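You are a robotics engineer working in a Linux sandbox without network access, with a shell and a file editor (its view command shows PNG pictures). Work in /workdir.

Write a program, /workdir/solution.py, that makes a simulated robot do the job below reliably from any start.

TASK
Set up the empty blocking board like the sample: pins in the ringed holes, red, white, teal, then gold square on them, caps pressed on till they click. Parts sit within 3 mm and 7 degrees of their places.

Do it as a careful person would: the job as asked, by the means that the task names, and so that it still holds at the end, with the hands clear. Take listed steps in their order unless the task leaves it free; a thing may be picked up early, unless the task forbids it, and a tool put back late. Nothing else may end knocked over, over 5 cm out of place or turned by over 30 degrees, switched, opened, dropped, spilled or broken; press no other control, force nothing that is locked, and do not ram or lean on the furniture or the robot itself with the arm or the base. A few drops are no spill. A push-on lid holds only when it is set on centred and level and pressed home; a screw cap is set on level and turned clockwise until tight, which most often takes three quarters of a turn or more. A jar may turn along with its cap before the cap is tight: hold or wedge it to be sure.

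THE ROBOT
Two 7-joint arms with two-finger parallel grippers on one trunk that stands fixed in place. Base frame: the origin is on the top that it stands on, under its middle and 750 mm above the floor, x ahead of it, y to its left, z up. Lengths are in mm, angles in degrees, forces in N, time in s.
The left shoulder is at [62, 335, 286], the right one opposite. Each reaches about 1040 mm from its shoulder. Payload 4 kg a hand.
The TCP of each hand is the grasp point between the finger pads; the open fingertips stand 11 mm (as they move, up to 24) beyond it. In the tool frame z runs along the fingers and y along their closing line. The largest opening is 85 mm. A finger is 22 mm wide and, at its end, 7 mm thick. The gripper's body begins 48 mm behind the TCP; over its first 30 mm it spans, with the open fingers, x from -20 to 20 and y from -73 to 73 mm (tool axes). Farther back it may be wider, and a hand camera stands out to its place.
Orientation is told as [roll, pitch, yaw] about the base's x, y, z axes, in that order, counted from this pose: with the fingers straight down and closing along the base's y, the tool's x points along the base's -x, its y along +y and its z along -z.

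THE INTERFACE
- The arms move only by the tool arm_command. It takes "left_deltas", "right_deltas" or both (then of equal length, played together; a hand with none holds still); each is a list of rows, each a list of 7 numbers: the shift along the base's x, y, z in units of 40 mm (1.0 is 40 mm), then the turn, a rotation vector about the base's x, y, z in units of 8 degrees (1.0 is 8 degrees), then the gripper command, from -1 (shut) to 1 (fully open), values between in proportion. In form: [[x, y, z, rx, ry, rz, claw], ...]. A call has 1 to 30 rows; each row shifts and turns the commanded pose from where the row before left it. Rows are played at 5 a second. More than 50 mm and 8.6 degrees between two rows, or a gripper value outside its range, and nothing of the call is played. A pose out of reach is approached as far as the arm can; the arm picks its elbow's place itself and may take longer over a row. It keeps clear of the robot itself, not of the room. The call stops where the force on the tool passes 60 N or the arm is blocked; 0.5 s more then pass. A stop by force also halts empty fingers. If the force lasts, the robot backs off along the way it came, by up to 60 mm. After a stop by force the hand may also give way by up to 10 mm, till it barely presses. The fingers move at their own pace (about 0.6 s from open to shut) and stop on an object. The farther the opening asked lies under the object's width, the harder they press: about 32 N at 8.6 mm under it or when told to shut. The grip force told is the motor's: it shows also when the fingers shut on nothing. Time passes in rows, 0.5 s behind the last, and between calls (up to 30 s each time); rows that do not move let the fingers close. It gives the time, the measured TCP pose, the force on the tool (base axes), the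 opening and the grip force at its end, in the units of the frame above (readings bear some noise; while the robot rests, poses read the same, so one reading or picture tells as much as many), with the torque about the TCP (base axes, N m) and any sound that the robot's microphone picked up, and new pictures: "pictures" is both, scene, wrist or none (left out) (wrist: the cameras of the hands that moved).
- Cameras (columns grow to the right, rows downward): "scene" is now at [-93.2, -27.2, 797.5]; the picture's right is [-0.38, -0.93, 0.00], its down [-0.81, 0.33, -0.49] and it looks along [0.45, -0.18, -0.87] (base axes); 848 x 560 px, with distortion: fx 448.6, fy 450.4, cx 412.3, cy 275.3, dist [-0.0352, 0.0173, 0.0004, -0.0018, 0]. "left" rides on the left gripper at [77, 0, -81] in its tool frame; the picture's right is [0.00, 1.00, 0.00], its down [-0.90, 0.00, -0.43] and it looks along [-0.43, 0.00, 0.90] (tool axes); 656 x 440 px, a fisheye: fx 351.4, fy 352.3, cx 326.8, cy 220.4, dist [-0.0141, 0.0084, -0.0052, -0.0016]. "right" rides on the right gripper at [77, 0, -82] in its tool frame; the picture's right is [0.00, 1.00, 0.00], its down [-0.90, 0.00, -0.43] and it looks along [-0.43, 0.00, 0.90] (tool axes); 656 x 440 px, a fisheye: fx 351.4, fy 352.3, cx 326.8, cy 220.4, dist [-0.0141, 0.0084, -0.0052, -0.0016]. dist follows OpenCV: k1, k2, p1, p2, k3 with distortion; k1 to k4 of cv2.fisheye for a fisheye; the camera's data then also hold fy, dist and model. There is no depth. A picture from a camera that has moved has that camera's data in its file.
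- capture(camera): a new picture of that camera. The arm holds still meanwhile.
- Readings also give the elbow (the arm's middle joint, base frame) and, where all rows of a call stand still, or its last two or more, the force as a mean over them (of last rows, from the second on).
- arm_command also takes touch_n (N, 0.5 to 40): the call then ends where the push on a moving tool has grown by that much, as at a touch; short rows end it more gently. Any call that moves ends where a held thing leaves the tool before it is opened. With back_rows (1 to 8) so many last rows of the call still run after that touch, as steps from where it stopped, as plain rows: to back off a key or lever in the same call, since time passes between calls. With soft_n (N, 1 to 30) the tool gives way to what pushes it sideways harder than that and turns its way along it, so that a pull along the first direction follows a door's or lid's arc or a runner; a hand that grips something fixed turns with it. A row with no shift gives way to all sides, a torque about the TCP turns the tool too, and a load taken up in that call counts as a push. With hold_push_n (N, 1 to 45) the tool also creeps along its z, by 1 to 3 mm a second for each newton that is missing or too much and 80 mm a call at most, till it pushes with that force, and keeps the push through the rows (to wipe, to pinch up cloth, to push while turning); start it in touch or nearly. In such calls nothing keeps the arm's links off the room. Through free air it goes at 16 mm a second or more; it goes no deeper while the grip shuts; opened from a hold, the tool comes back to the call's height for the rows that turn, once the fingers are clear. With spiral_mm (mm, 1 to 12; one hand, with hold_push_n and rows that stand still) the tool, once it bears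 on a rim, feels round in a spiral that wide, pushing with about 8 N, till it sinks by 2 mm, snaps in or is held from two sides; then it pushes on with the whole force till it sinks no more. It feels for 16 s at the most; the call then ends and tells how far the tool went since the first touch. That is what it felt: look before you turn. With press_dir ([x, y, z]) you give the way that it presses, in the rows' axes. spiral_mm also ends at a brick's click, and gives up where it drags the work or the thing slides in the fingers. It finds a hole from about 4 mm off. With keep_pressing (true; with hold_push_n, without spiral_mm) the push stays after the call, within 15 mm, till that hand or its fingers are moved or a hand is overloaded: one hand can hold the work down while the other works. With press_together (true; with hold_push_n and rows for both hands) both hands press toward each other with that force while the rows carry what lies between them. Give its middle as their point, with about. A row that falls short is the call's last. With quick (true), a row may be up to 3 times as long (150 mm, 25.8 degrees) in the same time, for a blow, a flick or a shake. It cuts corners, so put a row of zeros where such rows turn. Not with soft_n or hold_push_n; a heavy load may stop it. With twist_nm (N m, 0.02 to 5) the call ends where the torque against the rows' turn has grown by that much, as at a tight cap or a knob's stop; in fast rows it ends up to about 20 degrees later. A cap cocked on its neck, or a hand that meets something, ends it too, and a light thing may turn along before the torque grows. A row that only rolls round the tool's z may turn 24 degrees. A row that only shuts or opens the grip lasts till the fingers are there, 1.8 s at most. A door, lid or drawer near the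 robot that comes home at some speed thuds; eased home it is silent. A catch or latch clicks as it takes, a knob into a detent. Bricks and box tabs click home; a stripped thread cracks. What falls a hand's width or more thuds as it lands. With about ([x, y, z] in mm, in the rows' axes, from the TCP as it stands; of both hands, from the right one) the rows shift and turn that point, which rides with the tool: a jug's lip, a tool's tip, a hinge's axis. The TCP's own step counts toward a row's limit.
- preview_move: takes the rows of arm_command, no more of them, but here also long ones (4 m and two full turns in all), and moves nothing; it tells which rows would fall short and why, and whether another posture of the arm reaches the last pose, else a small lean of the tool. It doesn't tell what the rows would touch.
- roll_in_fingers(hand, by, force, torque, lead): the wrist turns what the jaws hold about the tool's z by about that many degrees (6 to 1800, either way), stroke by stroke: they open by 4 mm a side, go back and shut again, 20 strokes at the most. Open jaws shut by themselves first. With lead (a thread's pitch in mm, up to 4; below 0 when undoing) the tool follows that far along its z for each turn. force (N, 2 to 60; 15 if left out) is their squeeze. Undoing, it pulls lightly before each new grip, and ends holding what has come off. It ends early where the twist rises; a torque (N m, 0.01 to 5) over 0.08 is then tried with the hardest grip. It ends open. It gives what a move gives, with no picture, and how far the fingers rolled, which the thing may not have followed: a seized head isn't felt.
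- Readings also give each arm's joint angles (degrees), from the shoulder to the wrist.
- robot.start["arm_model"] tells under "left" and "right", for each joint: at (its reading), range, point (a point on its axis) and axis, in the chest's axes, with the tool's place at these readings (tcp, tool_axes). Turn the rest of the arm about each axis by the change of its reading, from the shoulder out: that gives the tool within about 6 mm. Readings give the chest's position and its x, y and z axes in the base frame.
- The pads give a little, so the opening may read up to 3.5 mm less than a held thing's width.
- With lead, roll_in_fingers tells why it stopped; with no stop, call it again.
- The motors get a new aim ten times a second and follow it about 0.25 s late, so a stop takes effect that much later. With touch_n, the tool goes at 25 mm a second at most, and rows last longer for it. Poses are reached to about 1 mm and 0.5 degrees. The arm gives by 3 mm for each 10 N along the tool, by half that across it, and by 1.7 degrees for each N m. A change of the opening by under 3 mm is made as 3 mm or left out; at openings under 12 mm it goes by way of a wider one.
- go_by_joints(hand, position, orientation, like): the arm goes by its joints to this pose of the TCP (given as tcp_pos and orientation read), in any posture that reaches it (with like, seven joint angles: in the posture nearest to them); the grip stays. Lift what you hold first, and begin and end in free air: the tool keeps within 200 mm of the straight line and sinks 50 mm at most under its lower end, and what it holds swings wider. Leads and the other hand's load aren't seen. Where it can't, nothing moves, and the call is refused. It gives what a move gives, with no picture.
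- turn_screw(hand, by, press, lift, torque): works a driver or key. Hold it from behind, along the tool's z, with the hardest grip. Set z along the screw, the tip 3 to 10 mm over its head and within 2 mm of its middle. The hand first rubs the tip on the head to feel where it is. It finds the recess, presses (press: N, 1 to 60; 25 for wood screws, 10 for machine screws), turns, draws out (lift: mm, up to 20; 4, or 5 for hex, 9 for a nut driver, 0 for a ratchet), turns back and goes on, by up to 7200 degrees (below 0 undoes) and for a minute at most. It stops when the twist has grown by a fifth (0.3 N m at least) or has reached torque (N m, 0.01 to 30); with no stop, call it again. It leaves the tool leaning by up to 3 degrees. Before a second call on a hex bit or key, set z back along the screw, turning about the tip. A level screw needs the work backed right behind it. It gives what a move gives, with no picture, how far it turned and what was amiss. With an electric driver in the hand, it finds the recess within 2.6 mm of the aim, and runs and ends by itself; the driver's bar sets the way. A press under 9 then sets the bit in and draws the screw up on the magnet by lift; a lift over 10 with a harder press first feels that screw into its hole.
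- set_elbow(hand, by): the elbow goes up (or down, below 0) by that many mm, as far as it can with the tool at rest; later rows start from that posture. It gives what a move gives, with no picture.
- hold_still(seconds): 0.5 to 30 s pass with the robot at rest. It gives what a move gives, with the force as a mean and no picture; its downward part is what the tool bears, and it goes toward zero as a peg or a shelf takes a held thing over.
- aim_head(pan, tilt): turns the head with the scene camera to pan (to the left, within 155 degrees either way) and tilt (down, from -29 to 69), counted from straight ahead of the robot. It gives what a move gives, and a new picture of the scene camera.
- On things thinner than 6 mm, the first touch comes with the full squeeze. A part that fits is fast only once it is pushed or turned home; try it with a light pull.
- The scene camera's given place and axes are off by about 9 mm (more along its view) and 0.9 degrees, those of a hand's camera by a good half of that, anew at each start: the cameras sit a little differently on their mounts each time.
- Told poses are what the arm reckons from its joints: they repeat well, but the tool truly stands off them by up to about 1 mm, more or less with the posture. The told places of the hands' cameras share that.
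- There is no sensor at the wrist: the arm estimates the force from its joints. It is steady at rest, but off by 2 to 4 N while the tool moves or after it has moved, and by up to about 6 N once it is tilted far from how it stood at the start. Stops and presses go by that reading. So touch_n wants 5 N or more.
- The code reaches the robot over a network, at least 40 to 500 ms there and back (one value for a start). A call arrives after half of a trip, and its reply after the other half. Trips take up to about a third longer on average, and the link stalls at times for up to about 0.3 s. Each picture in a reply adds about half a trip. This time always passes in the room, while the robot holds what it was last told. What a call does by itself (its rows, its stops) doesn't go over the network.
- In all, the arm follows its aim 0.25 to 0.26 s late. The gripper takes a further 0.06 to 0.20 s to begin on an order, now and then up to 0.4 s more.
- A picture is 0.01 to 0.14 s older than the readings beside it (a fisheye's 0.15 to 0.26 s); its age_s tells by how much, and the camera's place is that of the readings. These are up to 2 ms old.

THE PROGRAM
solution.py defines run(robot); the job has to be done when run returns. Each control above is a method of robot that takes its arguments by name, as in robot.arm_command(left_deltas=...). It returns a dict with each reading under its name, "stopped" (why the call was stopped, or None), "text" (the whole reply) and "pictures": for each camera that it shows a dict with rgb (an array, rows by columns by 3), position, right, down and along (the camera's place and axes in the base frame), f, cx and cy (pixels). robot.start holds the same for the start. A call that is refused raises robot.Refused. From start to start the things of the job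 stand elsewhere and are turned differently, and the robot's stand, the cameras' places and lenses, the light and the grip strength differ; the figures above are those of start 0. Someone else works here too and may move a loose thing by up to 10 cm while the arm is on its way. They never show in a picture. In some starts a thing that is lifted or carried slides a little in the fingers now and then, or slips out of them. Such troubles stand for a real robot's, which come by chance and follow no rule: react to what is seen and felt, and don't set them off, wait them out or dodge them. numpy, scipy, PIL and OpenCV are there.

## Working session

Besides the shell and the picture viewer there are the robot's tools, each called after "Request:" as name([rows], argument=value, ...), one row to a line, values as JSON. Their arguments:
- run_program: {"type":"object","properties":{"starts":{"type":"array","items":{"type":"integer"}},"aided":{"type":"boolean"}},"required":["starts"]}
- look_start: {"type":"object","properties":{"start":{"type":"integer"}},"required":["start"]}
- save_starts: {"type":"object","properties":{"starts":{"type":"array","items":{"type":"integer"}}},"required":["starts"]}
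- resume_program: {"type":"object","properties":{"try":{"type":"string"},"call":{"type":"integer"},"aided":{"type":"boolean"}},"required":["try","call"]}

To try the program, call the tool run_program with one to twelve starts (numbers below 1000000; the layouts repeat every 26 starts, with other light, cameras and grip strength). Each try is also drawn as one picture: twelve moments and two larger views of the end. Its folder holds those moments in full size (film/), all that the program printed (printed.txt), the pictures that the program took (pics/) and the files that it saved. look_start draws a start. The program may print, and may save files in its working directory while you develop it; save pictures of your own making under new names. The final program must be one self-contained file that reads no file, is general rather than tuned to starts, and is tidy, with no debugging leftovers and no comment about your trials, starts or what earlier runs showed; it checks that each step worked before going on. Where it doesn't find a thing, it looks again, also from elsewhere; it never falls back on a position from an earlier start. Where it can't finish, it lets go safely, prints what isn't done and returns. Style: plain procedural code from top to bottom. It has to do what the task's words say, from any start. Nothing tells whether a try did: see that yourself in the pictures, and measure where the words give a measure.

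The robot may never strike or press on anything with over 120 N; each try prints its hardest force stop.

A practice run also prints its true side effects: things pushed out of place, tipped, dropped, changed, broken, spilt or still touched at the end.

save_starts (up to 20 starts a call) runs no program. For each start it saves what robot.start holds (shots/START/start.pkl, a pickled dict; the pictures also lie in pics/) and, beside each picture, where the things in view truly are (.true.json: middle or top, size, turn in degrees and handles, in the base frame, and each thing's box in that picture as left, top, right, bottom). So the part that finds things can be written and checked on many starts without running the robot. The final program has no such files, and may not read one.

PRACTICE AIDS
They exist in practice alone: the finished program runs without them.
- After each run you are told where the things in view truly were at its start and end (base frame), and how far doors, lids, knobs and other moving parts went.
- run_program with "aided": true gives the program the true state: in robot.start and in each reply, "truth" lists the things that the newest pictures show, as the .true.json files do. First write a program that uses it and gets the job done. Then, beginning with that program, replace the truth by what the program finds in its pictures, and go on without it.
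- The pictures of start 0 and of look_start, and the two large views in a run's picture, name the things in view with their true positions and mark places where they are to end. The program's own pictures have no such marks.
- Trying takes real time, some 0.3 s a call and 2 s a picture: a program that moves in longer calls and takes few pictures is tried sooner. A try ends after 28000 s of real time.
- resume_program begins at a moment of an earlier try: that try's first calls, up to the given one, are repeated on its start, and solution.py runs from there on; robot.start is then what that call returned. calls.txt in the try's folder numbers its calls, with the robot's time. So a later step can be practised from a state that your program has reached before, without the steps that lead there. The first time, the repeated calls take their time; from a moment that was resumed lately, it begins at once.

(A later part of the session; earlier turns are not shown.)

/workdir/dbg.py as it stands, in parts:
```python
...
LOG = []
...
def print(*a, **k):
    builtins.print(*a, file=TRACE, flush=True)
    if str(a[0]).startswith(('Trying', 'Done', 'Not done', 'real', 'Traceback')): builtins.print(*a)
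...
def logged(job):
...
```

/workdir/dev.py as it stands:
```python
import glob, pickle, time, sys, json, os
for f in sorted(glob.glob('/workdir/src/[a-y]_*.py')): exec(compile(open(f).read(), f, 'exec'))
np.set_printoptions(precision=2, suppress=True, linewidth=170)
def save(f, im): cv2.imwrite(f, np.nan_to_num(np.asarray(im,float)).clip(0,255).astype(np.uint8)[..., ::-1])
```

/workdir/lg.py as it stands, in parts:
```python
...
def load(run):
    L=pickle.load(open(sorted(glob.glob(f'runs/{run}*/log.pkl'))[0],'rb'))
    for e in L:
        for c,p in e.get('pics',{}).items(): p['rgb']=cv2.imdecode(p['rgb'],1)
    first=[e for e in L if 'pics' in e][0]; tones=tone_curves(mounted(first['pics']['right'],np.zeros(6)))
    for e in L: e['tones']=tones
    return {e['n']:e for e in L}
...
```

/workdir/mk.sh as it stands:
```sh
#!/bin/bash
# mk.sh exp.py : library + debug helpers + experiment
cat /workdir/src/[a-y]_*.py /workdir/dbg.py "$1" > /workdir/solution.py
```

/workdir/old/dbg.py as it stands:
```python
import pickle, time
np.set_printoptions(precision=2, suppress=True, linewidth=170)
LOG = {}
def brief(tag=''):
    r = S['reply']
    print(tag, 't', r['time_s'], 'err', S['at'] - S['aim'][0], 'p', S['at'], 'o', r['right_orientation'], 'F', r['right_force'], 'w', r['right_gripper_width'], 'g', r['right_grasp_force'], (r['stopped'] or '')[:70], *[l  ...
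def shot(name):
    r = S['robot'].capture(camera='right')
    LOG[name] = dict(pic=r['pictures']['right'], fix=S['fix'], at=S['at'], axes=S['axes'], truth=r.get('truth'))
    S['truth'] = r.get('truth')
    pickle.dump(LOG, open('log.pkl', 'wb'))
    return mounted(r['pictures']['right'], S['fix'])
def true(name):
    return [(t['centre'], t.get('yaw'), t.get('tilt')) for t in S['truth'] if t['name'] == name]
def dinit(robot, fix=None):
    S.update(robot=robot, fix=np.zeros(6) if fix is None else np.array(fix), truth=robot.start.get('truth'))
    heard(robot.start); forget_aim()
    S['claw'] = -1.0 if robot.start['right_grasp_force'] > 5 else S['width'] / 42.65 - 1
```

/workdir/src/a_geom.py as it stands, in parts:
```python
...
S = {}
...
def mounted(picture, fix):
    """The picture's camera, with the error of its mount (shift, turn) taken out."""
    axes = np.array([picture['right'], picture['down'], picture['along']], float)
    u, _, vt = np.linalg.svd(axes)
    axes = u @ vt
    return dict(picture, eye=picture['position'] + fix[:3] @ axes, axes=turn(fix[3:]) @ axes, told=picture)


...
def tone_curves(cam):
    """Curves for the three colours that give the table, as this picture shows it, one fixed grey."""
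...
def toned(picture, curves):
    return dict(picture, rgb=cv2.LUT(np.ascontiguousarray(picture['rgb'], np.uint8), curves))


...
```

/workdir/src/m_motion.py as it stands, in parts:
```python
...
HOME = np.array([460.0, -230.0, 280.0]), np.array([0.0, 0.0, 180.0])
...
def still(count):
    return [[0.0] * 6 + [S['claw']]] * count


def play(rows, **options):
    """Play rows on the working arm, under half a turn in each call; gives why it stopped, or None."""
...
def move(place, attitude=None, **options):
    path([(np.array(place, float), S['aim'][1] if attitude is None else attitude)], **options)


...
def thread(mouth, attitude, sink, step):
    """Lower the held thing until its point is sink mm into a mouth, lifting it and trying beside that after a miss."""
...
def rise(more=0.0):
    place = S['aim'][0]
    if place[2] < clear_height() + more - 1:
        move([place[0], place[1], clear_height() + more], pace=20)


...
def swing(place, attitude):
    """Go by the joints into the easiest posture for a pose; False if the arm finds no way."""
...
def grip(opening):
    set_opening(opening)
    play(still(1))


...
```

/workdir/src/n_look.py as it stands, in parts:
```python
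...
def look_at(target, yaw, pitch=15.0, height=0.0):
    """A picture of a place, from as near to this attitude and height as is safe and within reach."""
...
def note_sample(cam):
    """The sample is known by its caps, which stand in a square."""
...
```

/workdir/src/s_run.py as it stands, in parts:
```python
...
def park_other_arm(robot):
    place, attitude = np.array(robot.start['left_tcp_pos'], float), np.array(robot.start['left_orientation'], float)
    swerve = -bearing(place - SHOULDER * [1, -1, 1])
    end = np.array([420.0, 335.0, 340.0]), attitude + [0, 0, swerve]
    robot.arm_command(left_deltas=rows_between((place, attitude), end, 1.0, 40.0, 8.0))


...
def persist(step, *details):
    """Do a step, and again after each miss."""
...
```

Request:
run_program(starts=[101,103,107,108,111,113,114,115,116,117], aided=true)

```text
start 101: the program ran to its end; ended at 650 s after 399 calls; force stops 0; side effects: none; picture: runs/016_start101/film.png
truly, at the start (base frame, mm): blocking board middle [415.0, -233.0, 11.0], turned 114.0 degrees; blocking pin middle [466.0, -96.0, 36.0], turned 51.0 degrees; blocking pin middle [494.0, -62.0, 36.0], turned 51.0 degrees; blocking pin middle [523.0, -27.0, 36.0], turned 51.0 degrees; blocking pin middle [551.0, 8.0, 36.0], turned 51.0 degrees; granny square middle [234.0, -349.0, 19.0], turned 39.0 degrees; granny square middle [360.0, -363.0, 19.0], turned 39.0 degrees; granny square middle [290.0, -419.0, 19.0], turned 39.0 degrees; granny square middle [304.0, -293.0, 19.0], turned 39.0 degrees; pin cap middle [642.0, -77.0, 7.0], turned -130.0 degrees; pin cap middle [659.0, -24.0, 7.0], turned -139.0 degrees; pin cap middle [516.0, -180.0, 7.0], turned -66.0 degrees; pin cap middle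 [589.0, -190.0, 7.0], turned 5.0 degrees; kitchen scale tare button middle [559.0, 197.0, 19.0], slid to -0.0 (shut 0.0, open 2.0); pin rack middle [509.0, -44.0, 10.0], turned 51.0 degrees; rubber stamp middle [382.0, 28.0, 39.0], turned 45.0 degrees
truly, at the end (base frame, mm): blocking board middle [416.0, -233.0, 11.0], turned 114.0 degrees; blocking pin middle [441.0, -243.0, 38.0], turned 51.0 degrees; blocking pin middle [406.0, -258.0, 38.0], turned 51.0 degrees; blocking pin middle [425.0, -208.0, 38.0], turned 51.0 degrees; blocking pin middle [390.0, -223.0, 38.0], turned 51.0 degrees; granny square middle [417.0, -233.0, 25.0], turned 24.0 degrees; granny square middle [416.0, -233.0, 31.0], turned 24.0 degrees; granny square middle [416.0, -233.0, 37.0], turned 24.0 degrees; granny square middle [416.0, -232.0, 43.0], turned 24.0 degrees; pin cap middle [441.0, -242.0, 70.0], turned 100.0 degrees; pin cap middle [425.0, -208.0, 69.0], turned 133.0 degrees; pin cap middle [406.0, -258.0, 69.0], turned 136.0 degrees; pin cap middle [390.0, -223.0, 69.0], turned 99.0 degrees; drying stand middle [297.0, -356.0, 8.0], turned 39.0 degrees; zero key middle [260.0, -72.0, 25.0], slid to -0.0 (shut 0.0, open 2.0); count key middle [232.0, -100.0, 25.0], slid to -0.0 (shut 0.0, open 2.0)
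truly, parts that move: kitchen scale tare button slides from 0 (shut) to 2 (open) mm: -0 at the start, -0 to -0 on the way, -0 at the end; press lever turns from 0 (shut) to 65 (open) degrees: -0 at the start, -0 to -0 on the way, -0 at the end; zero key slides from 0 (shut) to 2 (open) mm: -0 at the start, -0 to -0 on the way, -0 at the end; count key slides from 0 (shut) to 2 (open) mm: -0 at the start, -0 to -0 on the way, -0 at the end
Done.
real 1060

start 103: the program ran to its end; ended at 691 s after 428 calls; force stops 0; side effects: none; picture: runs/016_start103/film.png
truly, at the start (base frame, mm): blocking board middle [372.0, -162.0, 11.0], turned 55.0 degrees; blocking pin middle [489.0, -116.0, 36.0], turned 31.0 degrees; blocking pin middle [527.0, -93.0, 36.0], turned 31.0 degrees; blocking pin middle [566.0, -69.0, 36.0], turned 31.0 degrees; blocking pin middle [604.0, -46.0, 36.0], turned 31.0 degrees; granny square middle [257.0, -366.0, 19.0], turned 42.0 degrees; granny square middle [384.0, -373.0, 19.0], turned 42.0 degrees; granny square middle [317.0, -433.0, 19.0], turned 42.0 degrees; granny square middle [323.0, -306.0, 19.0], turned 42.0 degrees; pin cap middle [471.0, -227.0, 7.0], turned 77.0 degrees; pin cap middle [250.0, -212.0, 7.0], turned -41.0 degrees; pin cap middle [430.0, -44.0, 7.0], turned -167.0 degrees; pin cap middle [586.0, 72.0, 7.0], turned -32.0 degrees; rubber stamp middle [382.0, 28.0, 39.0], turned 45.0 degrees; kitchen scale middle [460.0, 219.0, 9.0], turned 45.0 degrees; kitchen scale tare button middle [559.0, 197.0, 19.0], slid to -0.0 (shut 0.0, open 2.0)
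truly, at the end (base frame, mm): blocking board middle [372.0, -162.0, 11.0], turned 55.0 degrees; blocking pin middle [377.0, -189.0, 38.0], turned 31.0 degrees; blocking pin middle [398.0, -157.0, 38.0], turned 31.0 degrees; blocking pin middle [345.0, -167.0, 38.0], turned 31.0 degrees; blocking pin middle [367.0, -136.0, 38.0], turned 31.0 degrees; granny square middle [373.0, -163.0, 25.0], turned 145.0 degrees; granny square middle [373.0, -162.0, 31.0], turned -35.0 degrees; granny square middle [373.0, -162.0, 37.0], turned 146.0 degrees; granny square middle [372.0, -162.0, 43.0], turned 55.0 degrees; pin cap middle [399.0, -157.0, 70.0], turned 154.0 degrees; pin cap middle [345.0, -167.0, 69.0], turned 112.0 degrees; pin cap middle [367.0, -136.0, 69.0], turned 146.0 degrees; pin cap middle [377.0, -189.0, 69.0], turned 112.0 degrees; zero key middle [260.0, -72.0, 25.0], slid to -0.0 (shut 0.0, open 2.0); count key middle [232.0, -100.0, 25.0], slid to -0.0 (shut 0.0, open 2.0); row counter middle [233.0, -78.0, 12.0], turned 45.0 degrees
truly, parts that move: kitchen scale tare button slides from 0 (shut) to 2 (open) mm: -0 at the start, -0 to -0 on the way, -0 at the end; zero key slides from 0 (shut) to 2 (open) mm: -0 at the start, -0 to -0 on the way, -0 at the end; count key slides from 0 (shut) to 2 (open) mm: -0 at the start, -0 to -0 on the way, -0 at the end; press lever turns from 0 (shut) to 65 (open) degrees: -0 at the start, -0 to -0 on the way, -0 at the end
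Done.
real 1152

start 107: the program ran to its end; ended at 708 s after 404 calls; force stops 0; side effects: none; picture: runs/016_start107/film.png
truly, at the start (base frame, mm): blocking board middle [385.0, -194.0, 11.0], turned -42.0 degrees; blocking pin middle [541.0, -97.0, 36.0], turned 61.0 degrees; blocking pin middle [563.0, -58.0, 36.0], turned 61.0 degrees; blocking pin middle [585.0, -19.0, 36.0], turned 61.0 degrees; blocking pin middle [607.0, 20.0, 36.0], turned 61.0 degrees; granny square middle [192.0, -369.0, 19.0], turned 59.0 degrees; granny square middle [315.0, -337.0, 19.0], turned 59.0 degrees; granny square middle [269.0, -415.0, 19.0], turned 59.0 degrees; granny square middle [238.0, -291.0, 19.0], turned 59.0 degrees; pin cap middle [414.0, 80.0, 7.0], turned -179.0 degrees; pin cap middle [709.0, 74.0, 7.0], turned 86.0 degrees; pin cap middle [284.0, -32.0, 7.0], turned 40.0 degrees; pin cap middle [418.0, -93.0, 7.0], turned -55.0 degrees; rubber stamp middle [382.0, 28.0, 39.0], turned 45.0 degrees; pin rack middle [574.0, -39.0, 10.0], turned 61.0 degrees; kitchen scale tare button middle [559.0, 197.0, 19.0], slid to -0.0 (shut 0.0, open 2.0)
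truly, at the end (base frame, mm): blocking board middle [385.0, -194.0, 11.0], turned -42.0 degrees; blocking pin middle [412.0, -193.0, 38.0], turned 60.0 degrees; blocking pin middle [386.0, -221.0, 38.0], turned 60.0 degrees; blocking pin middle [383.0, -167.0, 38.0], turned 60.0 degrees; blocking pin middle [358.0, -195.0, 38.0], turned 61.0 degrees; granny square middle [386.0, -194.0, 25.0], turned 48.0 degrees; granny square middle [386.0, -194.0, 31.0], turned 138.0 degrees; granny square middle [385.0, -194.0, 37.0], turned 138.0 degrees; granny square middle [385.0, -193.0, 43.0], turned 138.0 degrees; pin cap middle [358.0, -195.0, 69.0], turned 77.0 degrees; pin cap middle [412.0, -193.0, 69.0], turned 142.0 degrees; pin cap middle [383.0, -167.0, 69.0], turned 80.0 degrees; pin cap middle [386.0, -221.0, 69.0], turned 141.0 degrees; zero key middle [260.0, -72.0, 25.0], slid to -0.0 (shut 0.0, open 2.0); count key middle [232.0, -100.0, 25.0], slid to -0.0 (shut 0.0, open 2.0); row counter middle [233.0, -78.0, 12.0], turned 45.0 degrees
truly, parts that move: kitchen scale tare button slides from 0 (shut) to 2 (open) mm: -0 at the start, -0 to -0 on the way, -0 at the end; press ram slides from 0 (shut) to 24 (open) mm: -0 at the start, -0 to -0 on the way, -0 at the end; zero key slides from 0 (shut) to 2 (open) mm: -0 at the start, -0 to -0 on the way, -0 at the end; count key slides from 0 (shut) to 2 (open) mm: -0 at the start, -0 to -0 on the way, -0 at the end; press lever turns from 0 (shut) to 65 (open) degrees: -0 at the start, -0 to -0 on the way, -0 at the end
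Done.
real 1160

start 108: the program ran to its end; ended at 703 s after 411 calls; force stops 0; side effects: none; picture: runs/016_start108/film.png
truly, at the start (base frame, mm): blocking board middle [424.0, -184.0, 11.0], turned 90.0 degrees; blocking pin middle [538.0, -115.0, 36.0], turned 30.0 degrees; blocking pin middle [577.0, -93.0, 36.0], turned 30.0 degrees; blocking pin middle [616.0, -70.0, 36.0], turned 30.0 degrees; blocking pin middle [655.0, -47.0, 36.0], turned 30.0 degrees; granny square middle [193.0, -358.0, 19.0], turned 61.0 degrees; granny square middle [315.0, -323.0, 19.0], turned 61.0 degrees; granny square middle [271.0, -401.0, 19.0], turned 61.0 degrees; granny square middle [236.0, -279.0, 19.0], turned 61.0 degrees; pin cap middle [423.0, -37.0, 7.0], turned -92.0 degrees; pin cap middle [348.0, -61.0, 7.0], turned -72.0 degrees; pin cap middle [451.0, -304.0, 7.0], turned 133.0 degrees; pin cap middle [537.0, -254.0, 7.0], turned -92.0 degrees; rubber stamp middle [382.0, 28.0, 39.0], turned 45.0 degrees; kitchen scale tare button middle [559.0, 197.0, 19.0], slid to -0.0 (shut 0.0, open 2.0); kitchen scale middle [460.0, 219.0, 9.0], turned 45.0 degrees
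truly, at the end (base frame, mm): blocking board middle [424.0, -184.0, 11.0], turned 90.0 degrees; blocking pin middle [443.0, -203.0, 38.0], turned 31.0 degrees; blocking pin middle [405.0, -203.0, 38.0], turned 30.0 degrees; blocking pin middle [443.0, -165.0, 38.0], turned 18.0 degrees; blocking pin middle [405.0, -165.0, 38.0], turned 20.0 degrees; granny square middle [424.0, -184.0, 25.0], turned -1.0 degrees; granny square middle [425.0, -184.0, 31.0], turned -1.0 degrees; granny square middle [425.0, -184.0, 37.0], turned 90.0 degrees; granny square middle [425.0, -183.0, 43.0], turned 0.0 degrees; pin cap middle [405.0, -165.0, 69.0], turned 105.0 degrees; pin cap middle [405.0, -203.0, 69.0], turned 106.0 degrees; pin cap middle [443.0, -165.0, 69.0], turned 139.0 degrees; pin cap middle [443.0, -203.0, 69.0], turned 107.0 degrees; zero key middle [260.0, -72.0, 25.0], slid to -0.0 (shut 0.0, open 2.0); count key middle [232.0, -100.0, 25.0], slid to -0.0 (shut 0.0, open 2.0); rubber stamp middle [382.0, 28.0, 39.0], turned 45.0 degrees
truly, parts that move: kitchen scale tare button slides from 0 (shut) to 2 (open) mm: -0 at the start, -0 to -0 on the way, -0 at the end; zero key slides from 0 (shut) to 2 (open) mm: -0 at the start, -0 to -0 on the way, -0 at the end; count key slides from 0 (shut) to 2 (open) mm: -0 at the start, -0 to -0 on the way, -0 at the end
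Done.
real 1202

start 111: the program ran to its end; ended at 638 s after 401 calls; force stops 0; side effects: none; picture: runs/016_start111/film.png
truly, at the start (base frame, mm): blocking board middle [395.0, -221.0, 11.0], turned -17.0 degrees; blocking pin middle [469.0, -50.0, 36.0], turned 49.0 degrees; blocking pin middle [498.0, -16.0, 36.0], turned 49.0 degrees; blocking pin middle [528.0, 18.0, 36.0], turned 49.0 degrees; blocking pin middle [558.0, 51.0, 36.0], turned 49.0 degrees; granny square middle [208.0, -401.0, 19.0], turned 60.0 degrees; granny square middle [331.0, -368.0, 19.0], turned 60.0 degrees; granny square middle [286.0, -446.0, 19.0], turned 60.0 degrees; granny square middle [253.0, -323.0, 19.0], turned 60.0 degrees; pin cap middle [479.0, -151.0, 7.0], turned 82.0 degrees; pin cap middle [615.0, -161.0, 7.0], turned 171.0 degrees; pin cap middle [657.0, -84.0, 7.0], turned -119.0 degrees; pin cap middle [529.0, -86.0, 7.0], turned -62.0 degrees; pin rack middle [513.0, 1.0, 10.0], turned 49.0 degrees; rubber stamp middle [382.0, 28.0, 39.0], turned 45.0 degrees; kitchen scale tare button middle [559.0, 197.0, 19.0], slid to -0.0 (shut 0.0, open 2.0)
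truly, at the end (base frame, mm): blocking board middle [395.0, -221.0, 11.0], turned -17.0 degrees; blocking pin middle [407.0, -244.0, 38.0], turned 49.0 degrees; blocking pin middle [418.0, -208.0, 38.0], turned 48.0 degrees; blocking pin middle [371.0, -233.0, 38.0], turned 48.0 degrees; blocking pin middle [382.0, -197.0, 38.0], turned 21.0 degrees; granny square middle [395.0, -221.0, 25.0], turned -17.0 degrees; granny square middle [395.0, -220.0, 31.0], turned -17.0 degrees; granny square middle [395.0, -221.0, 37.0], turned 73.0 degrees; granny square middle [395.0, -220.0, 43.0], turned -17.0 degrees; pin cap middle [418.0, -208.0, 69.0], turned 101.0 degrees; pin cap middle [382.0, -197.0, 70.0], turned 102.0 degrees; pin cap middle [371.0, -233.0, 69.0], turned 103.0 degrees; pin cap middle [407.0, -244.0, 69.0], turned 137.0 degrees; zero key middle [260.0, -72.0, 25.0], slid to -0.0 (shut 0.0, open 2.0); count key middle [232.0, -100.0, 25.0], slid to -0.0 (shut 0.0, open 2.0); row counter middle [233.0, -78.0, 12.0], turned 45.0 degrees
truly, parts that move: kitchen scale tare button slides from 0 (shut) to 2 (open) mm: -0 at the start, -0 to -0 on the way, -0 at the end; press ram slides from 0 (shut) to 24 (open) mm: -0 at the start, -0 to -0 on the way, -0 at the end; zero key slides from 0 (shut) to 2 (open) mm: -0 at the start, -0 to -0 on the way, -0 at the end; count key slides from 0 (shut) to 2 (open) mm: -0 at the start, -0 to -0 on the way, -0 at the end
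Done.
real 1073

start 113: the program ran to its end; ended at 634 s after 395 calls; force stops 0; side effects: none; picture: runs/016_start113/film.png
truly, at the start (base frame, mm): blocking board middle [356.0, -158.0, 11.0], turned 96.0 degrees; blocking pin middle [507.0, -58.0, 36.0], turned 49.0 degrees; blocking pin middle [536.0, -25.0, 36.0], turned 49.0 degrees; blocking pin middle [566.0, 9.0, 36.0], turned 49.0 degrees; blocking pin middle [595.0, 43.0, 36.0], turned 49.0 degrees; granny square middle [187.0, -344.0, 19.0], turned 66.0 degrees; granny square middle [306.0, -299.0, 19.0], turned 66.0 degrees; granny square middle [269.0, -381.0, 19.0], turned 66.0 degrees; granny square middle [224.0, -262.0, 19.0], turned 66.0 degrees; pin cap middle [602.0, -160.0, 7.0], turned 3.0 degrees; pin cap middle [655.0, 103.0, 7.0], turned 122.0 degrees; pin cap middle [462.0, 60.0, 7.0], turned -81.0 degrees; pin cap middle [438.0, -236.0, 7.0], turned -34.0 degrees; pin rack middle [551.0, -8.0, 10.0], turned 49.0 degrees; drying stand middle [247.0, -322.0, 8.0], turned 66.0 degrees; rubber stamp middle [382.0, 28.0, 39.0], turned 45.0 degrees
truly, at the end (base frame, mm): blocking board middle [356.0, -158.0, 11.0], turned 96.0 degrees; blocking pin middle [377.0, -175.0, 38.0], turned 48.0 degrees; blocking pin middle [339.0, -179.0, 38.0], turned 49.0 degrees; blocking pin middle [373.0, -137.0, 38.0], turned 49.0 degrees; blocking pin middle [335.0, -141.0, 38.0], turned 48.0 degrees; granny square middle [356.0, -158.0, 25.0], turned 6.0 degrees; granny square middle [357.0, -158.0, 31.0], turned 6.0 degrees; granny square middle [356.0, -158.0, 37.0], turned 5.0 degrees; granny square middle [356.0, -158.0, 43.0], turned 5.0 degrees; pin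 cap middle [373.0, -137.0, 70.0], turned 156.0 degrees; pin cap middle [339.0, -179.0, 69.0], turned 148.0 degrees; pin cap middle [377.0, -175.0, 69.0], turned 148.0 degrees; pin cap middle [335.0, -141.0, 69.0], turned 116.0 degrees; zero key middle [260.0, -72.0, 25.0], slid to -0.0 (shut 0.0, open 2.0); count key middle [232.0, -100.0, 25.0], slid to -0.0 (shut 0.0, open 2.0); row counter middle [233.0, -78.0, 12.0], turned 45.0 degrees
truly, parts that move: zero key slides from 0 (shut) to 2 (open) mm: -0 at the start, -0 to -0 on the way, -0 at the end; count key slides from 0 (shut) to 2 (open) mm: -0 at the start, -0 to -0 on the way, -0 at the end; kitchen scale tare button slides from 0 (shut) to 2 (open) mm: -0 at the start, -0 to -0 on the way, -0 at the end
Done.
real 1074

start 114: the program ran to its end; ended at 637 s after 421 calls; force stops 0; side effects: none; picture: runs/016_start114/film.png
truly, at the start (base frame, mm): blocking board middle [406.0, -210.0, 11.0], turned 136.0 degrees; blocking pin middle [477.0, -78.0, 36.0], turned 53.0 degrees; blocking pin middle [504.0, -42.0, 36.0], turned 53.0 degrees; blocking pin middle [531.0, -6.0, 36.0], turned 53.0 degrees; blocking pin middle [558.0, 30.0, 36.0], turned 53.0 degrees; granny square middle [219.0, -365.0, 19.0], turned 65.0 degrees; granny square middle [339.0, -321.0, 19.0], turned 65.0 degrees; granny square middle [301.0, -403.0, 19.0], turned 65.0 degrees; granny square middle [257.0, -283.0, 19.0], turned 65.0 degrees; pin cap middle [482.0, 46.0, 7.0], turned 58.0 degrees; pin cap middle [634.0, -25.0, 7.0], turned 60.0 degrees; pin cap middle [468.0, -148.0, 7.0], turned -81.0 degrees; pin cap middle [671.0, 62.0, 7.0], turned -14.0 degrees; rubber stamp middle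 [382.0, 28.0, 39.0], turned 45.0 degrees; kitchen scale middle [460.0, 219.0, 9.0], turned 45.0 degrees; pin rack middle [518.0, -24.0, 10.0], turned 53.0 degrees
truly, at the end (base frame, mm): blocking board middle [406.0, -210.0, 11.0], turned 136.0 degrees; blocking pin middle [433.0, -210.0, 38.0], turned 53.0 degrees; blocking pin middle [406.0, -237.0, 38.0], turned 53.0 degrees; blocking pin middle [405.0, -183.0, 38.0], turned 53.0 degrees; blocking pin middle [379.0, -210.0, 38.0], turned 54.0 degrees; granny square middle [406.0, -210.0, 25.0], turned 46.0 degrees; granny square middle [407.0, -210.0, 31.0], turned 136.0 degrees; granny square middle [407.0, -210.0, 37.0], turned 136.0 degrees; granny square middle [407.0, -209.0, 43.0], turned 136.0 degrees; pin cap middle [406.0, -237.0, 69.0], turned 136.0 degrees; pin cap middle [433.0, -210.0, 69.0], turned 108.0 degrees; pin cap middle [379.0, -210.0, 70.0], turned 139.0 degrees; pin cap middle [405.0, -183.0, 69.0], turned 135.0 degrees; zero key middle [260.0, -72.0, 25.0], slid to -0.0 (shut 0.0, open 2.0); count key middle [232.0, -100.0, 25.0], slid to -0.0 (shut 0.0, open 2.0); drying stand middle [279.0, -343.0, 8.0], turned 65.0 degrees
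truly, parts that move: press ram slides from 0 (shut) to 24 (open) mm: -0 at the start, -0 to -0 on the way, -0 at the end; zero key slides from 0 (shut) to 2 (open) mm: -0 at the start, -0 to -0 on the way, -0 at the end; count key slides from 0 (shut) to 2 (open) mm: -0 at the start, -0 to -0 on the way, -0 at the end; kitchen scale tare button slides from 0 (shut) to 2 (open) mm: -0 at the start, -0 to -0 on the way, -0 at the end
Done.
real 1129

start 115: the program ran to its end; ended at 611 s after 401 calls; force stops 0; side effects: none; picture: runs/016_start115/film.png
truly, at the start (base frame, mm): blocking board middle [449.0, -255.0, 11.0], turned 65.0 degrees; blocking pin middle [490.0, -109.0, 36.0], turned 50.0 degrees; blocking pin middle [518.0, -75.0, 36.0], turned 50.0 degrees; blocking pin middle [547.0, -40.0, 36.0], turned 50.0 degrees; blocking pin middle [576.0, -6.0, 36.0], turned 50.0 degrees; granny square middle [230.0, -375.0, 19.0], turned 45.0 degrees; granny square middle [358.0, -376.0, 19.0], turned 45.0 degrees; granny square middle [294.0, -439.0, 19.0], turned 45.0 degrees; granny square middle [294.0, -312.0, 19.0], turned 45.0 degrees; pin cap middle [232.0, -176.0, 7.0], turned -85.0 degrees; pin cap middle [643.0, 91.0, 7.0], turned 146.0 degrees; pin cap middle [340.0, -154.0, 7.0], turned -55.0 degrees; pin cap middle [557.0, -226.0, 7.0], turned 130.0 degrees; pin rack middle [533.0, -57.0, 10.0], turned 50.0 degrees; rubber stamp middle [382.0, 28.0, 39.0], turned 45.0 degrees; drying stand middle [294.0, -376.0, 8.0], turned 45.0 degrees
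truly, at the end (base frame, mm): blocking board middle [449.0, -255.0, 11.0], turned 65.0 degrees; blocking pin middle [458.0, -280.0, 38.0], turned 55.0 degrees; blocking pin middle [474.0, -245.0, 38.0], turned 50.0 degrees; blocking pin middle [423.0, -264.0, 38.0], turned 51.0 degrees; blocking pin middle [439.0, -230.0, 38.0], turned 52.0 degrees; granny square middle [449.0, -254.0, 25.0], turned -24.0 degrees; granny square middle [450.0, -255.0, 31.0], turned 66.0 degrees; granny square middle [450.0, -255.0, 37.0], turned -25.0 degrees; granny square middle [450.0, -254.0, 43.0], turned -25.0 degrees; pin cap middle [440.0, -229.0, 69.0], turned 131.0 degrees; pin cap middle [474.0, -245.0, 69.0], turned 82.0 degrees; pin cap middle [423.0, -264.0, 69.0], turned 136.0 degrees; pin cap middle [458.0, -280.0, 69.0], turned 83.0 degrees; pin rack middle [533.0, -58.0, 10.0], turned 50.0 degrees; drying stand middle [294.0, -376.0, 8.0], turned 45.0 degrees; zero key middle [260.0, -72.0, 25.0], slid to -0.0 (shut 0.0, open 2.0)
truly, parts that move: press lever turns from 0 (shut) to 65 (open) degrees: -0 at the start, -0 to -0 on the way, -0 at the end; zero key slides from 0 (shut) to 2 (open) mm: -0 at the start, -0 to -0 on the way, -0 at the end; count key slides from 0 (shut) to 2 (open) mm: -0 at the start, -0 to -0 on the way, -0 at the end; kitchen scale tare button slides from 0 (shut) to 2 (open) mm: -0 at the start, -0 to -0 on the way, -0 at the end
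Done.
real 1045

start 116: the program ran to its end; ended at 761 s after 432 calls; force stops 0; side effects: none; picture: runs/016_start116/film.png
truly, at the start (base frame, mm): blocking board middle [356.0, -184.0, 11.0], turned 158.0 degrees; blocking pin middle [500.0, -102.0, 36.0], turned 43.0 degrees; blocking pin middle [533.0, -71.0, 36.0], turned 43.0 degrees; blocking pin middle [566.0, -41.0, 36.0], turned 43.0 degrees; blocking pin middle [599.0, -10.0, 36.0], turned 43.0 degrees; granny square middle [193.0, -337.0, 19.0], turned 42.0 degrees; granny square middle [320.0, -343.0, 19.0], turned 42.0 degrees; granny square middle [253.0, -403.0, 19.0], turned 42.0 degrees; granny square middle [259.0, -276.0, 19.0], turned 42.0 degrees; pin cap middle [457.0, -266.0, 7.0], turned -95.0 degrees; pin cap middle [597.0, -195.0, 7.0], turned -72.0 degrees; pin cap middle [365.0, -53.0, 7.0], turned -169.0 degrees; pin cap middle [447.0, 69.0, 7.0], turned -38.0 degrees; rubber stamp middle [382.0, 28.0, 39.0], turned 45.0 degrees; pin rack middle [549.0, -56.0, 10.0], turned 43.0 degrees; kitchen scale tare button middle [559.0, 197.0, 19.0], slid to -0.0 (shut 0.0, open 2.0)
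truly, at the end (base frame, mm): blocking board middle [357.0, -184.0, 11.0], turned 158.0 degrees; blocking pin middle [367.0, -209.0, 38.0], turned 40.0 degrees; blocking pin middle [381.0, -174.0, 38.0], turned 43.0 degrees; blocking pin middle [332.0, -195.0, 38.0], turned 39.0 degrees; blocking pin middle [346.0, -160.0, 38.0], turned 42.0 degrees; granny square middle [357.0, -185.0, 25.0], turned 68.0 degrees; granny square middle [357.0, -184.0, 31.0], turned 158.0 degrees; granny square middle [357.0, -184.0, 37.0], turned 159.0 degrees; granny square middle [357.0, -184.0, 43.0], turned 158.0 degrees; pin cap middle [332.0, -195.0, 69.0], turned 108.0 degrees; pin cap middle [367.0, -209.0, 69.0], turned 144.0 degrees; pin cap middle [381.0, -174.0, 69.0], turned 110.0 degrees; pin cap middle [346.0, -160.0, 69.0], turned -160.0 degrees; zero key middle [260.0, -72.0, 25.0], slid to -0.0 (shut 0.0, open 2.0); count key middle [232.0, -100.0, 25.0], slid to -0.0 (shut 0.0, open 2.0); row counter middle [233.0, -78.0, 12.0], turned 45.0 degrees
truly, parts that move: kitchen scale tare button slides from 0 (shut) to 2 (open) mm: -0 at the start, -0 to -0 on the way, -0 at the end; zero key slides from 0 (shut) to 2 (open) mm: -0 at the start, -0 to -0 on the way, -0 at the end; count key slides from 0 (shut) to 2 (open) mm: -0 at the start, -0 to -0 on the way, -0 at the end
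Done.
real 1282

start 117: the program ran to its end; ended at 600 s after 389 calls; force stops 0; side effects: none; picture: runs/016_start117/film.png
truly, at the start (base frame, mm): blocking board middle [444.0, -227.0, 11.0], turned -41.0 degrees; blocking pin middle [459.0, -41.0, 36.0], turned 35.0 degrees; blocking pin middle [496.0, -15.0, 36.0], turned 35.0 degrees; blocking pin middle [533.0, 12.0, 36.0], turned 35.0 degrees; blocking pin middle [569.0, 38.0, 36.0], turned 35.0 degrees; granny square middle [212.0, -347.0, 19.0], turned 74.0 degrees; granny square middle [323.0, -286.0, 19.0], turned 74.0 degrees; granny square middle [298.0, -372.0, 19.0], turned 74.0 degrees; granny square middle [237.0, -261.0, 19.0], turned 74.0 degrees; pin cap middle [584.0, -105.0, 7.0], turned 105.0 degrees; pin cap middle [355.0, -166.0, 7.0], turned 66.0 degrees; pin cap middle [709.0, 19.0, 7.0], turned 0.0 degrees; pin cap middle [612.0, -60.0, 7.0], turned -166.0 degrees; rubber stamp middle [382.0, 28.0, 39.0], turned 45.0 degrees; zero key middle [260.0, -72.0, 25.0], slid to -0.0 (shut 0.0, open 2.0); pin rack middle [514.0, -1.0, 10.0], turned 35.0 degrees
truly, at the end (base frame, mm): blocking board middle [445.0, -227.0, 11.0], turned -41.0 degrees; blocking pin middle [447.0, -253.0, 38.0], turned 35.0 degrees; blocking pin middle [472.0, -225.0, 38.0], turned 35.0 degrees; blocking pin middle [418.0, -229.0, 38.0], turned 36.0 degrees; blocking pin middle [443.0, -200.0, 38.0], turned 36.0 degrees; granny square middle [446.0, -226.0, 25.0], turned 49.0 degrees; granny square middle [446.0, -226.0, 31.0], turned 138.0 degrees; granny square middle [445.0, -227.0, 37.0], turned 138.0 degrees; granny square middle [445.0, -226.0, 43.0], turned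 138.0 degrees; pin cap middle [472.0, -225.0, 69.0], turned 133.0 degrees; pin cap middle [443.0, -200.0, 69.0], turned 132.0 degrees; pin cap middle [418.0, -229.0, 69.0], turned 135.0 degrees; pin cap middle [447.0, -253.0, 69.0], turned 99.0 degrees; drying stand middle [267.0, -316.0, 8.0], turned 74.0 degrees; zero key middle [260.0, -72.0, 25.0], slid to -0.0 (shut 0.0, open 2.0); pin rack middle [513.0, -2.0, 10.0], turned 35.0 degrees
truly, parts that move: zero key slides from 0 (shut) to 2 (open) mm: -0 at the start, -0 to -0 on the way, -0 at the end; press ram slides from 0 (shut) to 24 (open) mm: -0 at the start, -0 to -0 on the way, -0 at the end; count key slides from 0 (shut) to 2 (open) mm: -0 at the start, -0 to -0 on the way, -0 at the end; kitchen scale tare button slides from 0 (shut) to 2 (open) mm: -0 at the start, -0 to -0 on the way, -0 at the end
Done.
real 1073
```

```bash
cd /workdir && cp -r src old/src_v3 && cat > stats.py <<'E'
from lg import *
import re
names={'pin':'blocking pin','square':'granny square','cap':'pin cap'}
for d in sorted(glob.glob(f'runs/{sys.argv[1]}*')):
    L=pickle.load(open(d+'/log.pkl','rb')); T=open(d+'/trace.txt').read()
    slides=[]
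    for e in L:
        h=e['state'].get('held')
        if 'pics' in e and h and e['reply'].get('truth'):
            p=e['at']+e['axes']@e['state']['point']+[0,0,{'pin':32,'square':3,'cap':0}[h]]
            ts=[t for t in e['reply']['truth'] if t['name']==names[h]]
            if ts:
                t=min(ts,key=lambda t:np.linalg.norm(t['centre']-p)); dd=np.array(t['centre'])-p
                if np.linalg.norm(dd)>3.5: slides.append('%s#%d %s t%d'%(h,e['n'],dd.round().astype(int).tolist(),t['tilt']))
    el=[e['reply']['right_elbow'][2] for e in L if 'right_elbow' in e['reply']]
    pecks=len(re.findall(r'^thread.*True',T,re.M)); st=[float(x) for x in re.findall(r'^stack .*\] ([\d.]+)',T,re.M)]
    F=max(np.linalg.norm(e['reply']['right_force']) for e in L if 'right_force' in e['reply'])
    snd=[e['reply']['heard'] for e in L if e['reply'].get('heard')]
    print(d[5:],'pecks',pecks,'stackq %.2f'%min(st or [0]),'elbow %d'%min(el),'F %d'%F,'swings',T.count('/swing t'),'refused',T.count('refused'),'prev',T.count(' preview '),'regr',T.count('put_on_rack/grip'),{s:snd.count(s) for s in snd},slides)
E
python3 stats.py 016; grep -h refused runs/016*/trace.txt | cut -c1-330 | head -5; grep -h "^cap" runs/016*/trace.txt | sed -E 's/.*\] \[([0-9.]+),.*/\1/' | sort -n | tail -5 | paste -sd' '; grep -h "^calibration" runs/016*/trace.txt | cut -c1-120
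```

```text
016_start101 pecks 4 stackq 0.68 elbow 457 F 21 swings 10 refused 0 prev 0 regr 4 {'snap': 4} ['cap#293 [-1, 0, 4] t1']
016_start103 pecks 2 stackq 0.69 elbow 432 F 17 swings 21 refused 0 prev 0 regr 5 {'snap': 4} ['cap#294 [0, 5, 1] t91', 'cap#396 [2, 5, 1] t91']
016_start107 pecks 0 stackq 0.75 elbow 406 F 6 swings 18 refused 1 prev 2 regr 4 {'snap': 4} []
016_start108 pecks 0 stackq 0.70 elbow 448 F 21 swings 18 refused 0 prev 1 regr 4 {'snap': 4} ['pin#81 [1, 1, -15] t1', 'pin#99 [1, 0, -13] t1', 'square#121 [0, -1, -5] t2']
016_start111 pecks 0 stackq 0.66 elbow 470 F 20 swings 16 refused 0 prev 0 regr 4 {'snap': 4} ['square#176 [0, -1, -6] t1']
016_start113 pecks 0 stackq 0.68 elbow 419 F 21 swings 10 refused 1 prev 1 regr 4 {'snap': 4} []
016_start114 pecks 0 stackq 0.71 elbow 442 F 4 swings 17 refused 0 prev 0 regr 5 {'snap': 4} ['square#168 [0, -1, -3] t1', 'cap#372 [0, 0, -7] t90']
016_start115 pecks 3 stackq 0.67 elbow 431 F 21 swings 14 refused 0 prev 0 regr 4 {'snap': 4} []
016_start116 pecks 9 stackq 0.67 elbow 450 F 4 swings 19 refused 0 prev 1 regr 4 {'snap': 4} []
016_start117 pecks 0 stackq 0.73 elbow 433 F 21 swings 13 refused 0 prev 1 regr 4 {'snap': 4} []
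refused [574.3  -31.64 173.  ] [  0.   -20.   265.19] it found no way there; nothing moved
refused [549.18  -5.87 173.  ] [  0.   -10.   298.73] it found no way there; nothing moved
0.77 0.8 0.82 0.83 0.91
calibration [-0.2   2.63 -2.6   0.25 -0.17 -0.14] [ 416.01 -232.55   22.05  -65.9 ] 0.44459315011283373 6
calibration [ 1.74 -0.9  14.59 -0.48 -0.11 -0.28] [ 370.71 -163.88   22.2   -34.79] 0.5622751448544502 7
calibration [  0.4   -2.18 -13.36  -0.19   0.54   0.23] [ 384.92 -192.93   21.9   -41.83] 0.24566754373731609 7
calibration [-2.47  4.36  6.47  0.16  0.32 -0.02] [ 422.85 -184.21   22.23   -0.33] 0.7274863931385475 7
calibration [ 0.33  1.44  3.96 -0.25  0.07 -0.41] [ 394.94 -220.8    22.1   -16.99] 0.357784291598261 7
calibration [-2.04  1.99  9.12  0.3   0.03 -0.75] [ 355.95 -158.4    22.    -83.82] 0.277034285902543 7
calibration [-1.86 -0.61 -2.13  0.27  0.18 -0.16] [ 405.29 -209.97   21.9   -44.3 ] 0.4223971415412783 7
calibration [-1.5   2.96  2.46 -0.46  0.47  0.25] [ 448.71 -255.53   22.1    65.25] 0.4346043403430955 7
calibration [ 1.9  -2.55  0.36  0.17  0.42  0.06] [ 356.4  -183.42   22.03  -22.1 ] 0.3654806709316864 6
calibration [-0.65 -6.43 -7.04  0.27 -0.19 -0.34] [ 443.89 -226.61   21.75  -41.23] 0.7848635204444007 7
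```

```bash
cd /workdir && cat > moved.py <<'E'
from lg import *
for d in sorted(sum([glob.glob(f'runs/{a}*') for a in sys.argv[1:]],[])):
    L=pickle.load(open(d+'/log.pkl','rb')); s=int(d.split('start')[1])%26
    init=[]
    for f in glob.glob(f'shots/{s}/pics/*.true.json'):
        T=json.load(open(f)); init+=T if isinstance(T,list) else T['things']
    out={}
    for e in L:
        for t in e['reply'].get('truth') or []:
            c=np.array(t['centre'])
            if t['name'] in('pin cap','granny square') and c[2]<21 or t['name'] in ('blocking board','pin rack','drying stand','rubber stamp'):
                same=[u for u in init if u['name']==t['name']]
                if same and min(np.linalg.norm(c-u['centre']) for u in same)>4:
                    out.setdefault((t['name'],tuple((c/4).round())),'%s#%d %s %s'%(t['name'],e['n'],c.round().astype(int).tolist(),e['who'][0]))
    print(d[5:],list(out.values()))
E
python3 moved.py 015 016 014; sed -n '/#40[2-9]/,/#411/p' runs/015_start6/trace.txt | cut -c1-150
```

```text
014_start10 []
014_start2 []
014_start4 []
014_start5 []
014_start6 []
014_start9 []
015_start0 []
015_start12 []
015_start5 []
015_start6 ['pin cap#410 [287, 9, 7] lay_on_rack']
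016_start101 []
016_start103 []
016_start107 []
016_start108 []
016_start111 []
016_start113 []
016_start114 []
016_start115 []
016_start116 ['pin cap#396 [448, 70, 11] lay_on_rack']
016_start117 []
  #402 capture find_cap/look_at/look
  #405 find_cap/look_at/travel t 639.7 [325.0, -59.5, 114.6] [0.3, -0.1, 158.1] F [-1.7, 0.3, 2.0] w 22.8 0.0 J [57, 26, 15, 116, -10, 40, -57]   
  #406 capture find_cap/look_at/look
cap [313.41 -52.97   8.68] [313.88 -53.1  -51.17   0.79] [0.39, 0.4, 0.58, 0.58, 1.43, 1.5]
  #409 lay_on_rack/grasp_cap/travel t 646.4 [313.0, -52.0, 79.5] [-0.1, 0.0, -51.1] F [1.6, 0.3, 0.7] w 22.8 0.1 J [31, 32, -23, 117, 21, 35, 61]   
  #410 lay_on_rack/grasp_cap/travel t 648.0 [313.4, -52.6, 45.8] [0.0, 0.0, -51.2] F [-0.3, 1.4, 2.7] w 22.8 0.1 J [33, 36, -20, 119, 24, 29, 58]   
  #411 capture lay_on_rack/grasp_cap/look
```

```bash
cd /workdir && cat > e5.py <<'E'
def job(robot):
    S.update(robot=robot, fix=np.zeros(6), tones=None, claw=1.0, attitude=np.zeros(3), sounds='', held=None, lost=None,
             board=None, rack=None, sample=None, views=[], overviews=[], slots=[0, 1, 2, 3], open=[0, 1, 2, 3], squares={},
             caps=[], failed=[], bare=[0, 1, 2, 3], clicked=[False] * 4)
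    scene = robot.start['pictures']['scene']
    note_sample(mounted(toned(scene, tone_curves(mounted(scene, S['fix']))), S['fix']))
    park_other_arm(robot)
    swing(*HOME)
    persist(calibrate)
    for k in range(4):
        persist(take_pin)
        rise()
        goal = np.r_[S['board'][:2], S['aim'][0][2]]
        move(S['aim'][0] + [0.1, 0.4, 0.7, 0.9][k] * (goal - S['aim'][0]))
        grip(14); S['held'] = None
        spot = S['at'].copy()
        play(still(10))
        cam = look_at(np.r_[spot[:2], 0], S['aim'][1][2], 20., 280.)
        T = [t for t in LOG[-1]['reply']['truth'] if t['name'] == 'blocking pin']
        print('dropped', spot, [(np.round(t['centre']).tolist(), t['tilt']) for t in T])
    for t in T:
        if t['tilt'] > 20:
            try:
                for pitch in (28., 0.):
                    look_at(np.array(t['centre']), S['aim'][1][2], pitch)
            except Missed: pass
run = logged(job)
E
./mk.sh e5.py
```

```text
(no output)
```

Request:
run_program(starts=[5,12,20], aided=true)

```text
start 5: the program ran to its end; ended at 143 s after 109 calls; force stops 0; side effects: none; picture: runs/017_start5/film.png
truly, at the start (base frame, mm): blocking board middle [365.0, -173.0, 11.0], turned -84.0 degrees; blocking pin middle [494.0, -103.0, 36.0], turned 22.0 degrees; blocking pin middle [535.0, -86.0, 36.0], turned 22.0 degrees; blocking pin middle [577.0, -69.0, 36.0], turned 22.0 degrees; blocking pin middle [618.0, -52.0, 36.0], turned 22.0 degrees; granny square middle [175.0, -372.0, 19.0], turned 56.0 degrees; granny square middle [299.0, -346.0, 19.0], turned 56.0 degrees; granny square middle [250.0, -421.0, 19.0], turned 56.0 degrees; granny square middle [224.0, -297.0, 19.0], turned 56.0 degrees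; pin cap middle [733.0, 20.0, 7.0], turned -78.0 degrees; pin cap middle [634.0, 33.0, 7.0], turned 9.0 degrees; pin cap middle [524.0, 86.0, 7.0], turned 10.0 degrees; pin cap middle [674.0, 1.0, 7.0], turned 139.0 degrees; drying stand middle [237.0, -359.0, 8.0], turned 56.0 degrees; kitchen scale tare button middle [559.0, 197.0, 19.0], slid to -0.0 (shut 0.0, open 2.0); rubber stamp middle [382.0, 28.0, 39.0], turned 45.0 degrees
truly, at the end (base frame, mm): blocking board middle [365.0, -173.0, 11.0], turned -84.0 degrees; blocking pin middle [478.0, -111.0, 52.0], turned 22.0 degrees; blocking pin middle [466.0, -121.0, 32.0], turned 24.0 degrees; blocking pin middle [424.0, -143.0, 32.0], turned 22.0 degrees; blocking pin middle [360.0, -184.0, 25.0], turned 101.0 degrees; granny square middle [175.0, -372.0, 19.0], turned 56.0 degrees; granny square middle [299.0, -346.0, 19.0], turned 56.0 degrees; granny square middle [250.0, -421.0, 19.0], turned 56.0 degrees; granny square middle [224.0, -297.0, 19.0], turned 56.0 degrees; pin cap middle [733.0, 20.0, 7.0], turned -78.0 degrees; pin cap middle [634.0, 33.0, 7.0], turned 9.0 degrees; pin cap middle [524.0, 86.0, 7.0], turned 10.0 degrees; pin cap middle [674.0, 1.0, 7.0], turned 139.0 degrees; zero key middle [260.0, -72.0, 25.0], slid to -0.0 (shut 0.0, open 2.0); count key middle [232.0, -100.0, 25.0], slid to -0.0 (shut 0.0, open 2.0); row counter middle [233.0, -78.0, 12.0], turned 45.0 degrees
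truly, parts that move: kitchen scale tare button slides from 0 (shut) to 2 (open) mm: -0 at the start, -0 to -0 on the way, -0 at the end; press lever turns from 0 (shut) to 65 (open) degrees: -0 at the start, -0 to -0 on the way, -0 at the end; zero key slides from 0 (shut) to 2 (open) mm: -0 at the start, -0 to -0 on the way, -0 at the end; count key slides from 0 (shut) to 2 (open) mm: -0 at the start, -0 to -0 on the way, -0 at the end
real 228

start 12: the program ran to its end; ended at 148 s after 110 calls; force stops 0; side effects: none; picture: runs/017_start12/film.png
truly, at the start (base frame, mm): blocking board middle [356.0, -184.0, 11.0], turned 158.0 degrees; blocking pin middle [500.0, -102.0, 36.0], turned 43.0 degrees; blocking pin middle [533.0, -71.0, 36.0], turned 43.0 degrees; blocking pin middle [566.0, -41.0, 36.0], turned 43.0 degrees; blocking pin middle [599.0, -10.0, 36.0], turned 43.0 degrees; granny square middle [193.0, -337.0, 19.0], turned 42.0 degrees; granny square middle [320.0, -343.0, 19.0], turned 42.0 degrees; granny square middle [253.0, -403.0, 19.0], turned 42.0 degrees; granny square middle [259.0, -276.0, 19.0], turned 42.0 degrees; pin cap middle [457.0, -266.0, 7.0], turned -95.0 degrees; pin cap middle [597.0, -195.0, 7.0], turned -72.0 degrees; pin cap middle [365.0, -54.0, 7.0], turned -169.0 degrees; pin cap middle [447.0, 69.0, 7.0], turned -38.0 degrees; pin rack middle [549.0, -56.0, 10.0], turned 43.0 degrees; rubber stamp middle [382.0, 28.0, 39.0], turned 45.0 degrees; drying stand middle [256.0, -340.0, 8.0], turned 42.0 degrees
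truly, at the end (base frame, mm): blocking board middle [356.0, -184.0, 11.0], turned 158.0 degrees; blocking pin middle [488.0, -108.0, 52.0], turned 43.0 degrees; blocking pin middle [464.0, -115.0, 32.0], turned 43.0 degrees; blocking pin middle [420.0, -141.0, 32.0], turned 40.0 degrees; blocking pin middle [452.0, -204.0, 3.0], turned 105.0 degrees; granny square middle [193.0, -337.0, 19.0], turned 42.0 degrees; granny square middle [320.0, -343.0, 19.0], turned 42.0 degrees; granny square middle [253.0, -403.0, 19.0], turned 42.0 degrees; granny square middle [259.0, -276.0, 19.0], turned 42.0 degrees; pin cap middle [457.0, -266.0, 7.0], turned -95.0 degrees; pin cap middle [597.0, -195.0, 7.0], turned -72.0 degrees; pin cap middle [365.0, -54.0, 7.0], turned -169.0 degrees; pin cap middle [447.0, 69.0, 7.0], turned -38.0 degrees; pin rack middle [552.0, -54.0, 10.0], turned 43.0 degrees; drying stand middle [256.0, -340.0, 8.0], turned 42.0 degrees; zero key middle [260.0, -72.0, 25.0], slid to -0.0 (shut 0.0, open 2.0)
truly, parts that move: press ram slides from 0 (shut) to 24 (open) mm: -0 at the start, -0 to -0 on the way, -0 at the end; zero key slides from 0 (shut) to 2 (open) mm: -0 at the start, -0 to -0 on the way, -0 at the end; count key slides from 0 (shut) to 2 (open) mm: -0 at the start, -0 to -0 on the way, -0 at the end; kitchen scale tare button slides from 0 (shut) to 2 (open) mm: -0 at the start, -0 to -0 on the way, -0 at the end
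real 231

start 20: the program ran to its end; ended at 153 s after 118 calls; force stops 0; side effects: none; picture: runs/017_start20/film.png
truly, at the start (base frame, mm): blocking board middle [371.0, -150.0, 11.0], turned 57.0 degrees; blocking pin middle [491.0, -116.0, 36.0], turned 34.0 degrees; blocking pin middle [528.0, -90.0, 36.0], turned 34.0 degrees; blocking pin middle [565.0, -65.0, 36.0], turned 34.0 degrees; blocking pin middle [603.0, -40.0, 36.0], turned 34.0 degrees; granny square middle [232.0, -413.0, 19.0], turned 80.0 degrees; granny square middle [337.0, -341.0, 19.0], turned 80.0 degrees; granny square middle [321.0, -429.0, 19.0], turned 80.0 degrees; granny square middle [248.0, -325.0, 19.0], turned 80.0 degrees; pin cap middle [318.0, -32.0, 7.0], turned 7.0 degrees; pin cap middle [610.0, -172.0, 7.0], turned -85.0 degrees; pin cap middle [463.0, -252.0, 7.0], turned 36.0 degrees; pin cap middle [518.0, -203.0, 7.0], turned 94.0 degrees; drying stand middle [284.0, -377.0, 8.0], turned 80.0 degrees; pin rack middle [547.0, -78.0, 10.0], turned 34.0 degrees; rubber stamp middle [382.0, 28.0, 39.0], turned 45.0 degrees
truly, at the end (base frame, mm): blocking board middle [371.0, -150.0, 11.0], turned 57.0 degrees; blocking pin middle [477.0, -119.0, 52.0], turned 34.0 degrees; blocking pin middle [465.0, -114.0, 52.0], turned 37.0 degrees; blocking pin middle [455.0, -73.0, 3.0], turned -28.0 degrees; blocking pin middle [382.0, -172.0, 25.0], turned -33.0 degrees; granny square middle [232.0, -413.0, 19.0], turned 80.0 degrees; granny square middle [337.0, -341.0, 19.0], turned 80.0 degrees; granny square middle [321.0, -429.0, 19.0], turned 80.0 degrees; granny square middle [248.0, -325.0, 19.0], turned 80.0 degrees; pin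 cap middle [318.0, -32.0, 7.0], turned 7.0 degrees; pin cap middle [610.0, -172.0, 7.0], turned -85.0 degrees; pin cap middle [463.0, -252.0, 7.0], turned 36.0 degrees; pin cap middle [518.0, -203.0, 7.0], turned 94.0 degrees; zero key middle [260.0, -72.0, 25.0], slid to -0.0 (shut 0.0, open 2.0); count key middle [232.0, -100.0, 25.0], slid to -0.0 (shut 0.0, open 2.0); row counter middle [233.0, -78.0, 12.0], turned 45.0 degrees
truly, parts that move: press lever turns from 0 (shut) to 65 (open) degrees: -0 at the start, -0 to -0 on the way, -0 at the end; zero key slides from 0 (shut) to 2 (open) mm: -0 at the start, -0 to -0 on the way, -0 at the end; count key slides from 0 (shut) to 2 (open) mm: -0 at the start, -0 to -0 on the way, -0 at the end; kitchen scale tare button slides from 0 (shut) to 2 (open) mm: -0 at the start, -0 to -0 on the way, -0 at the end
real 250
```

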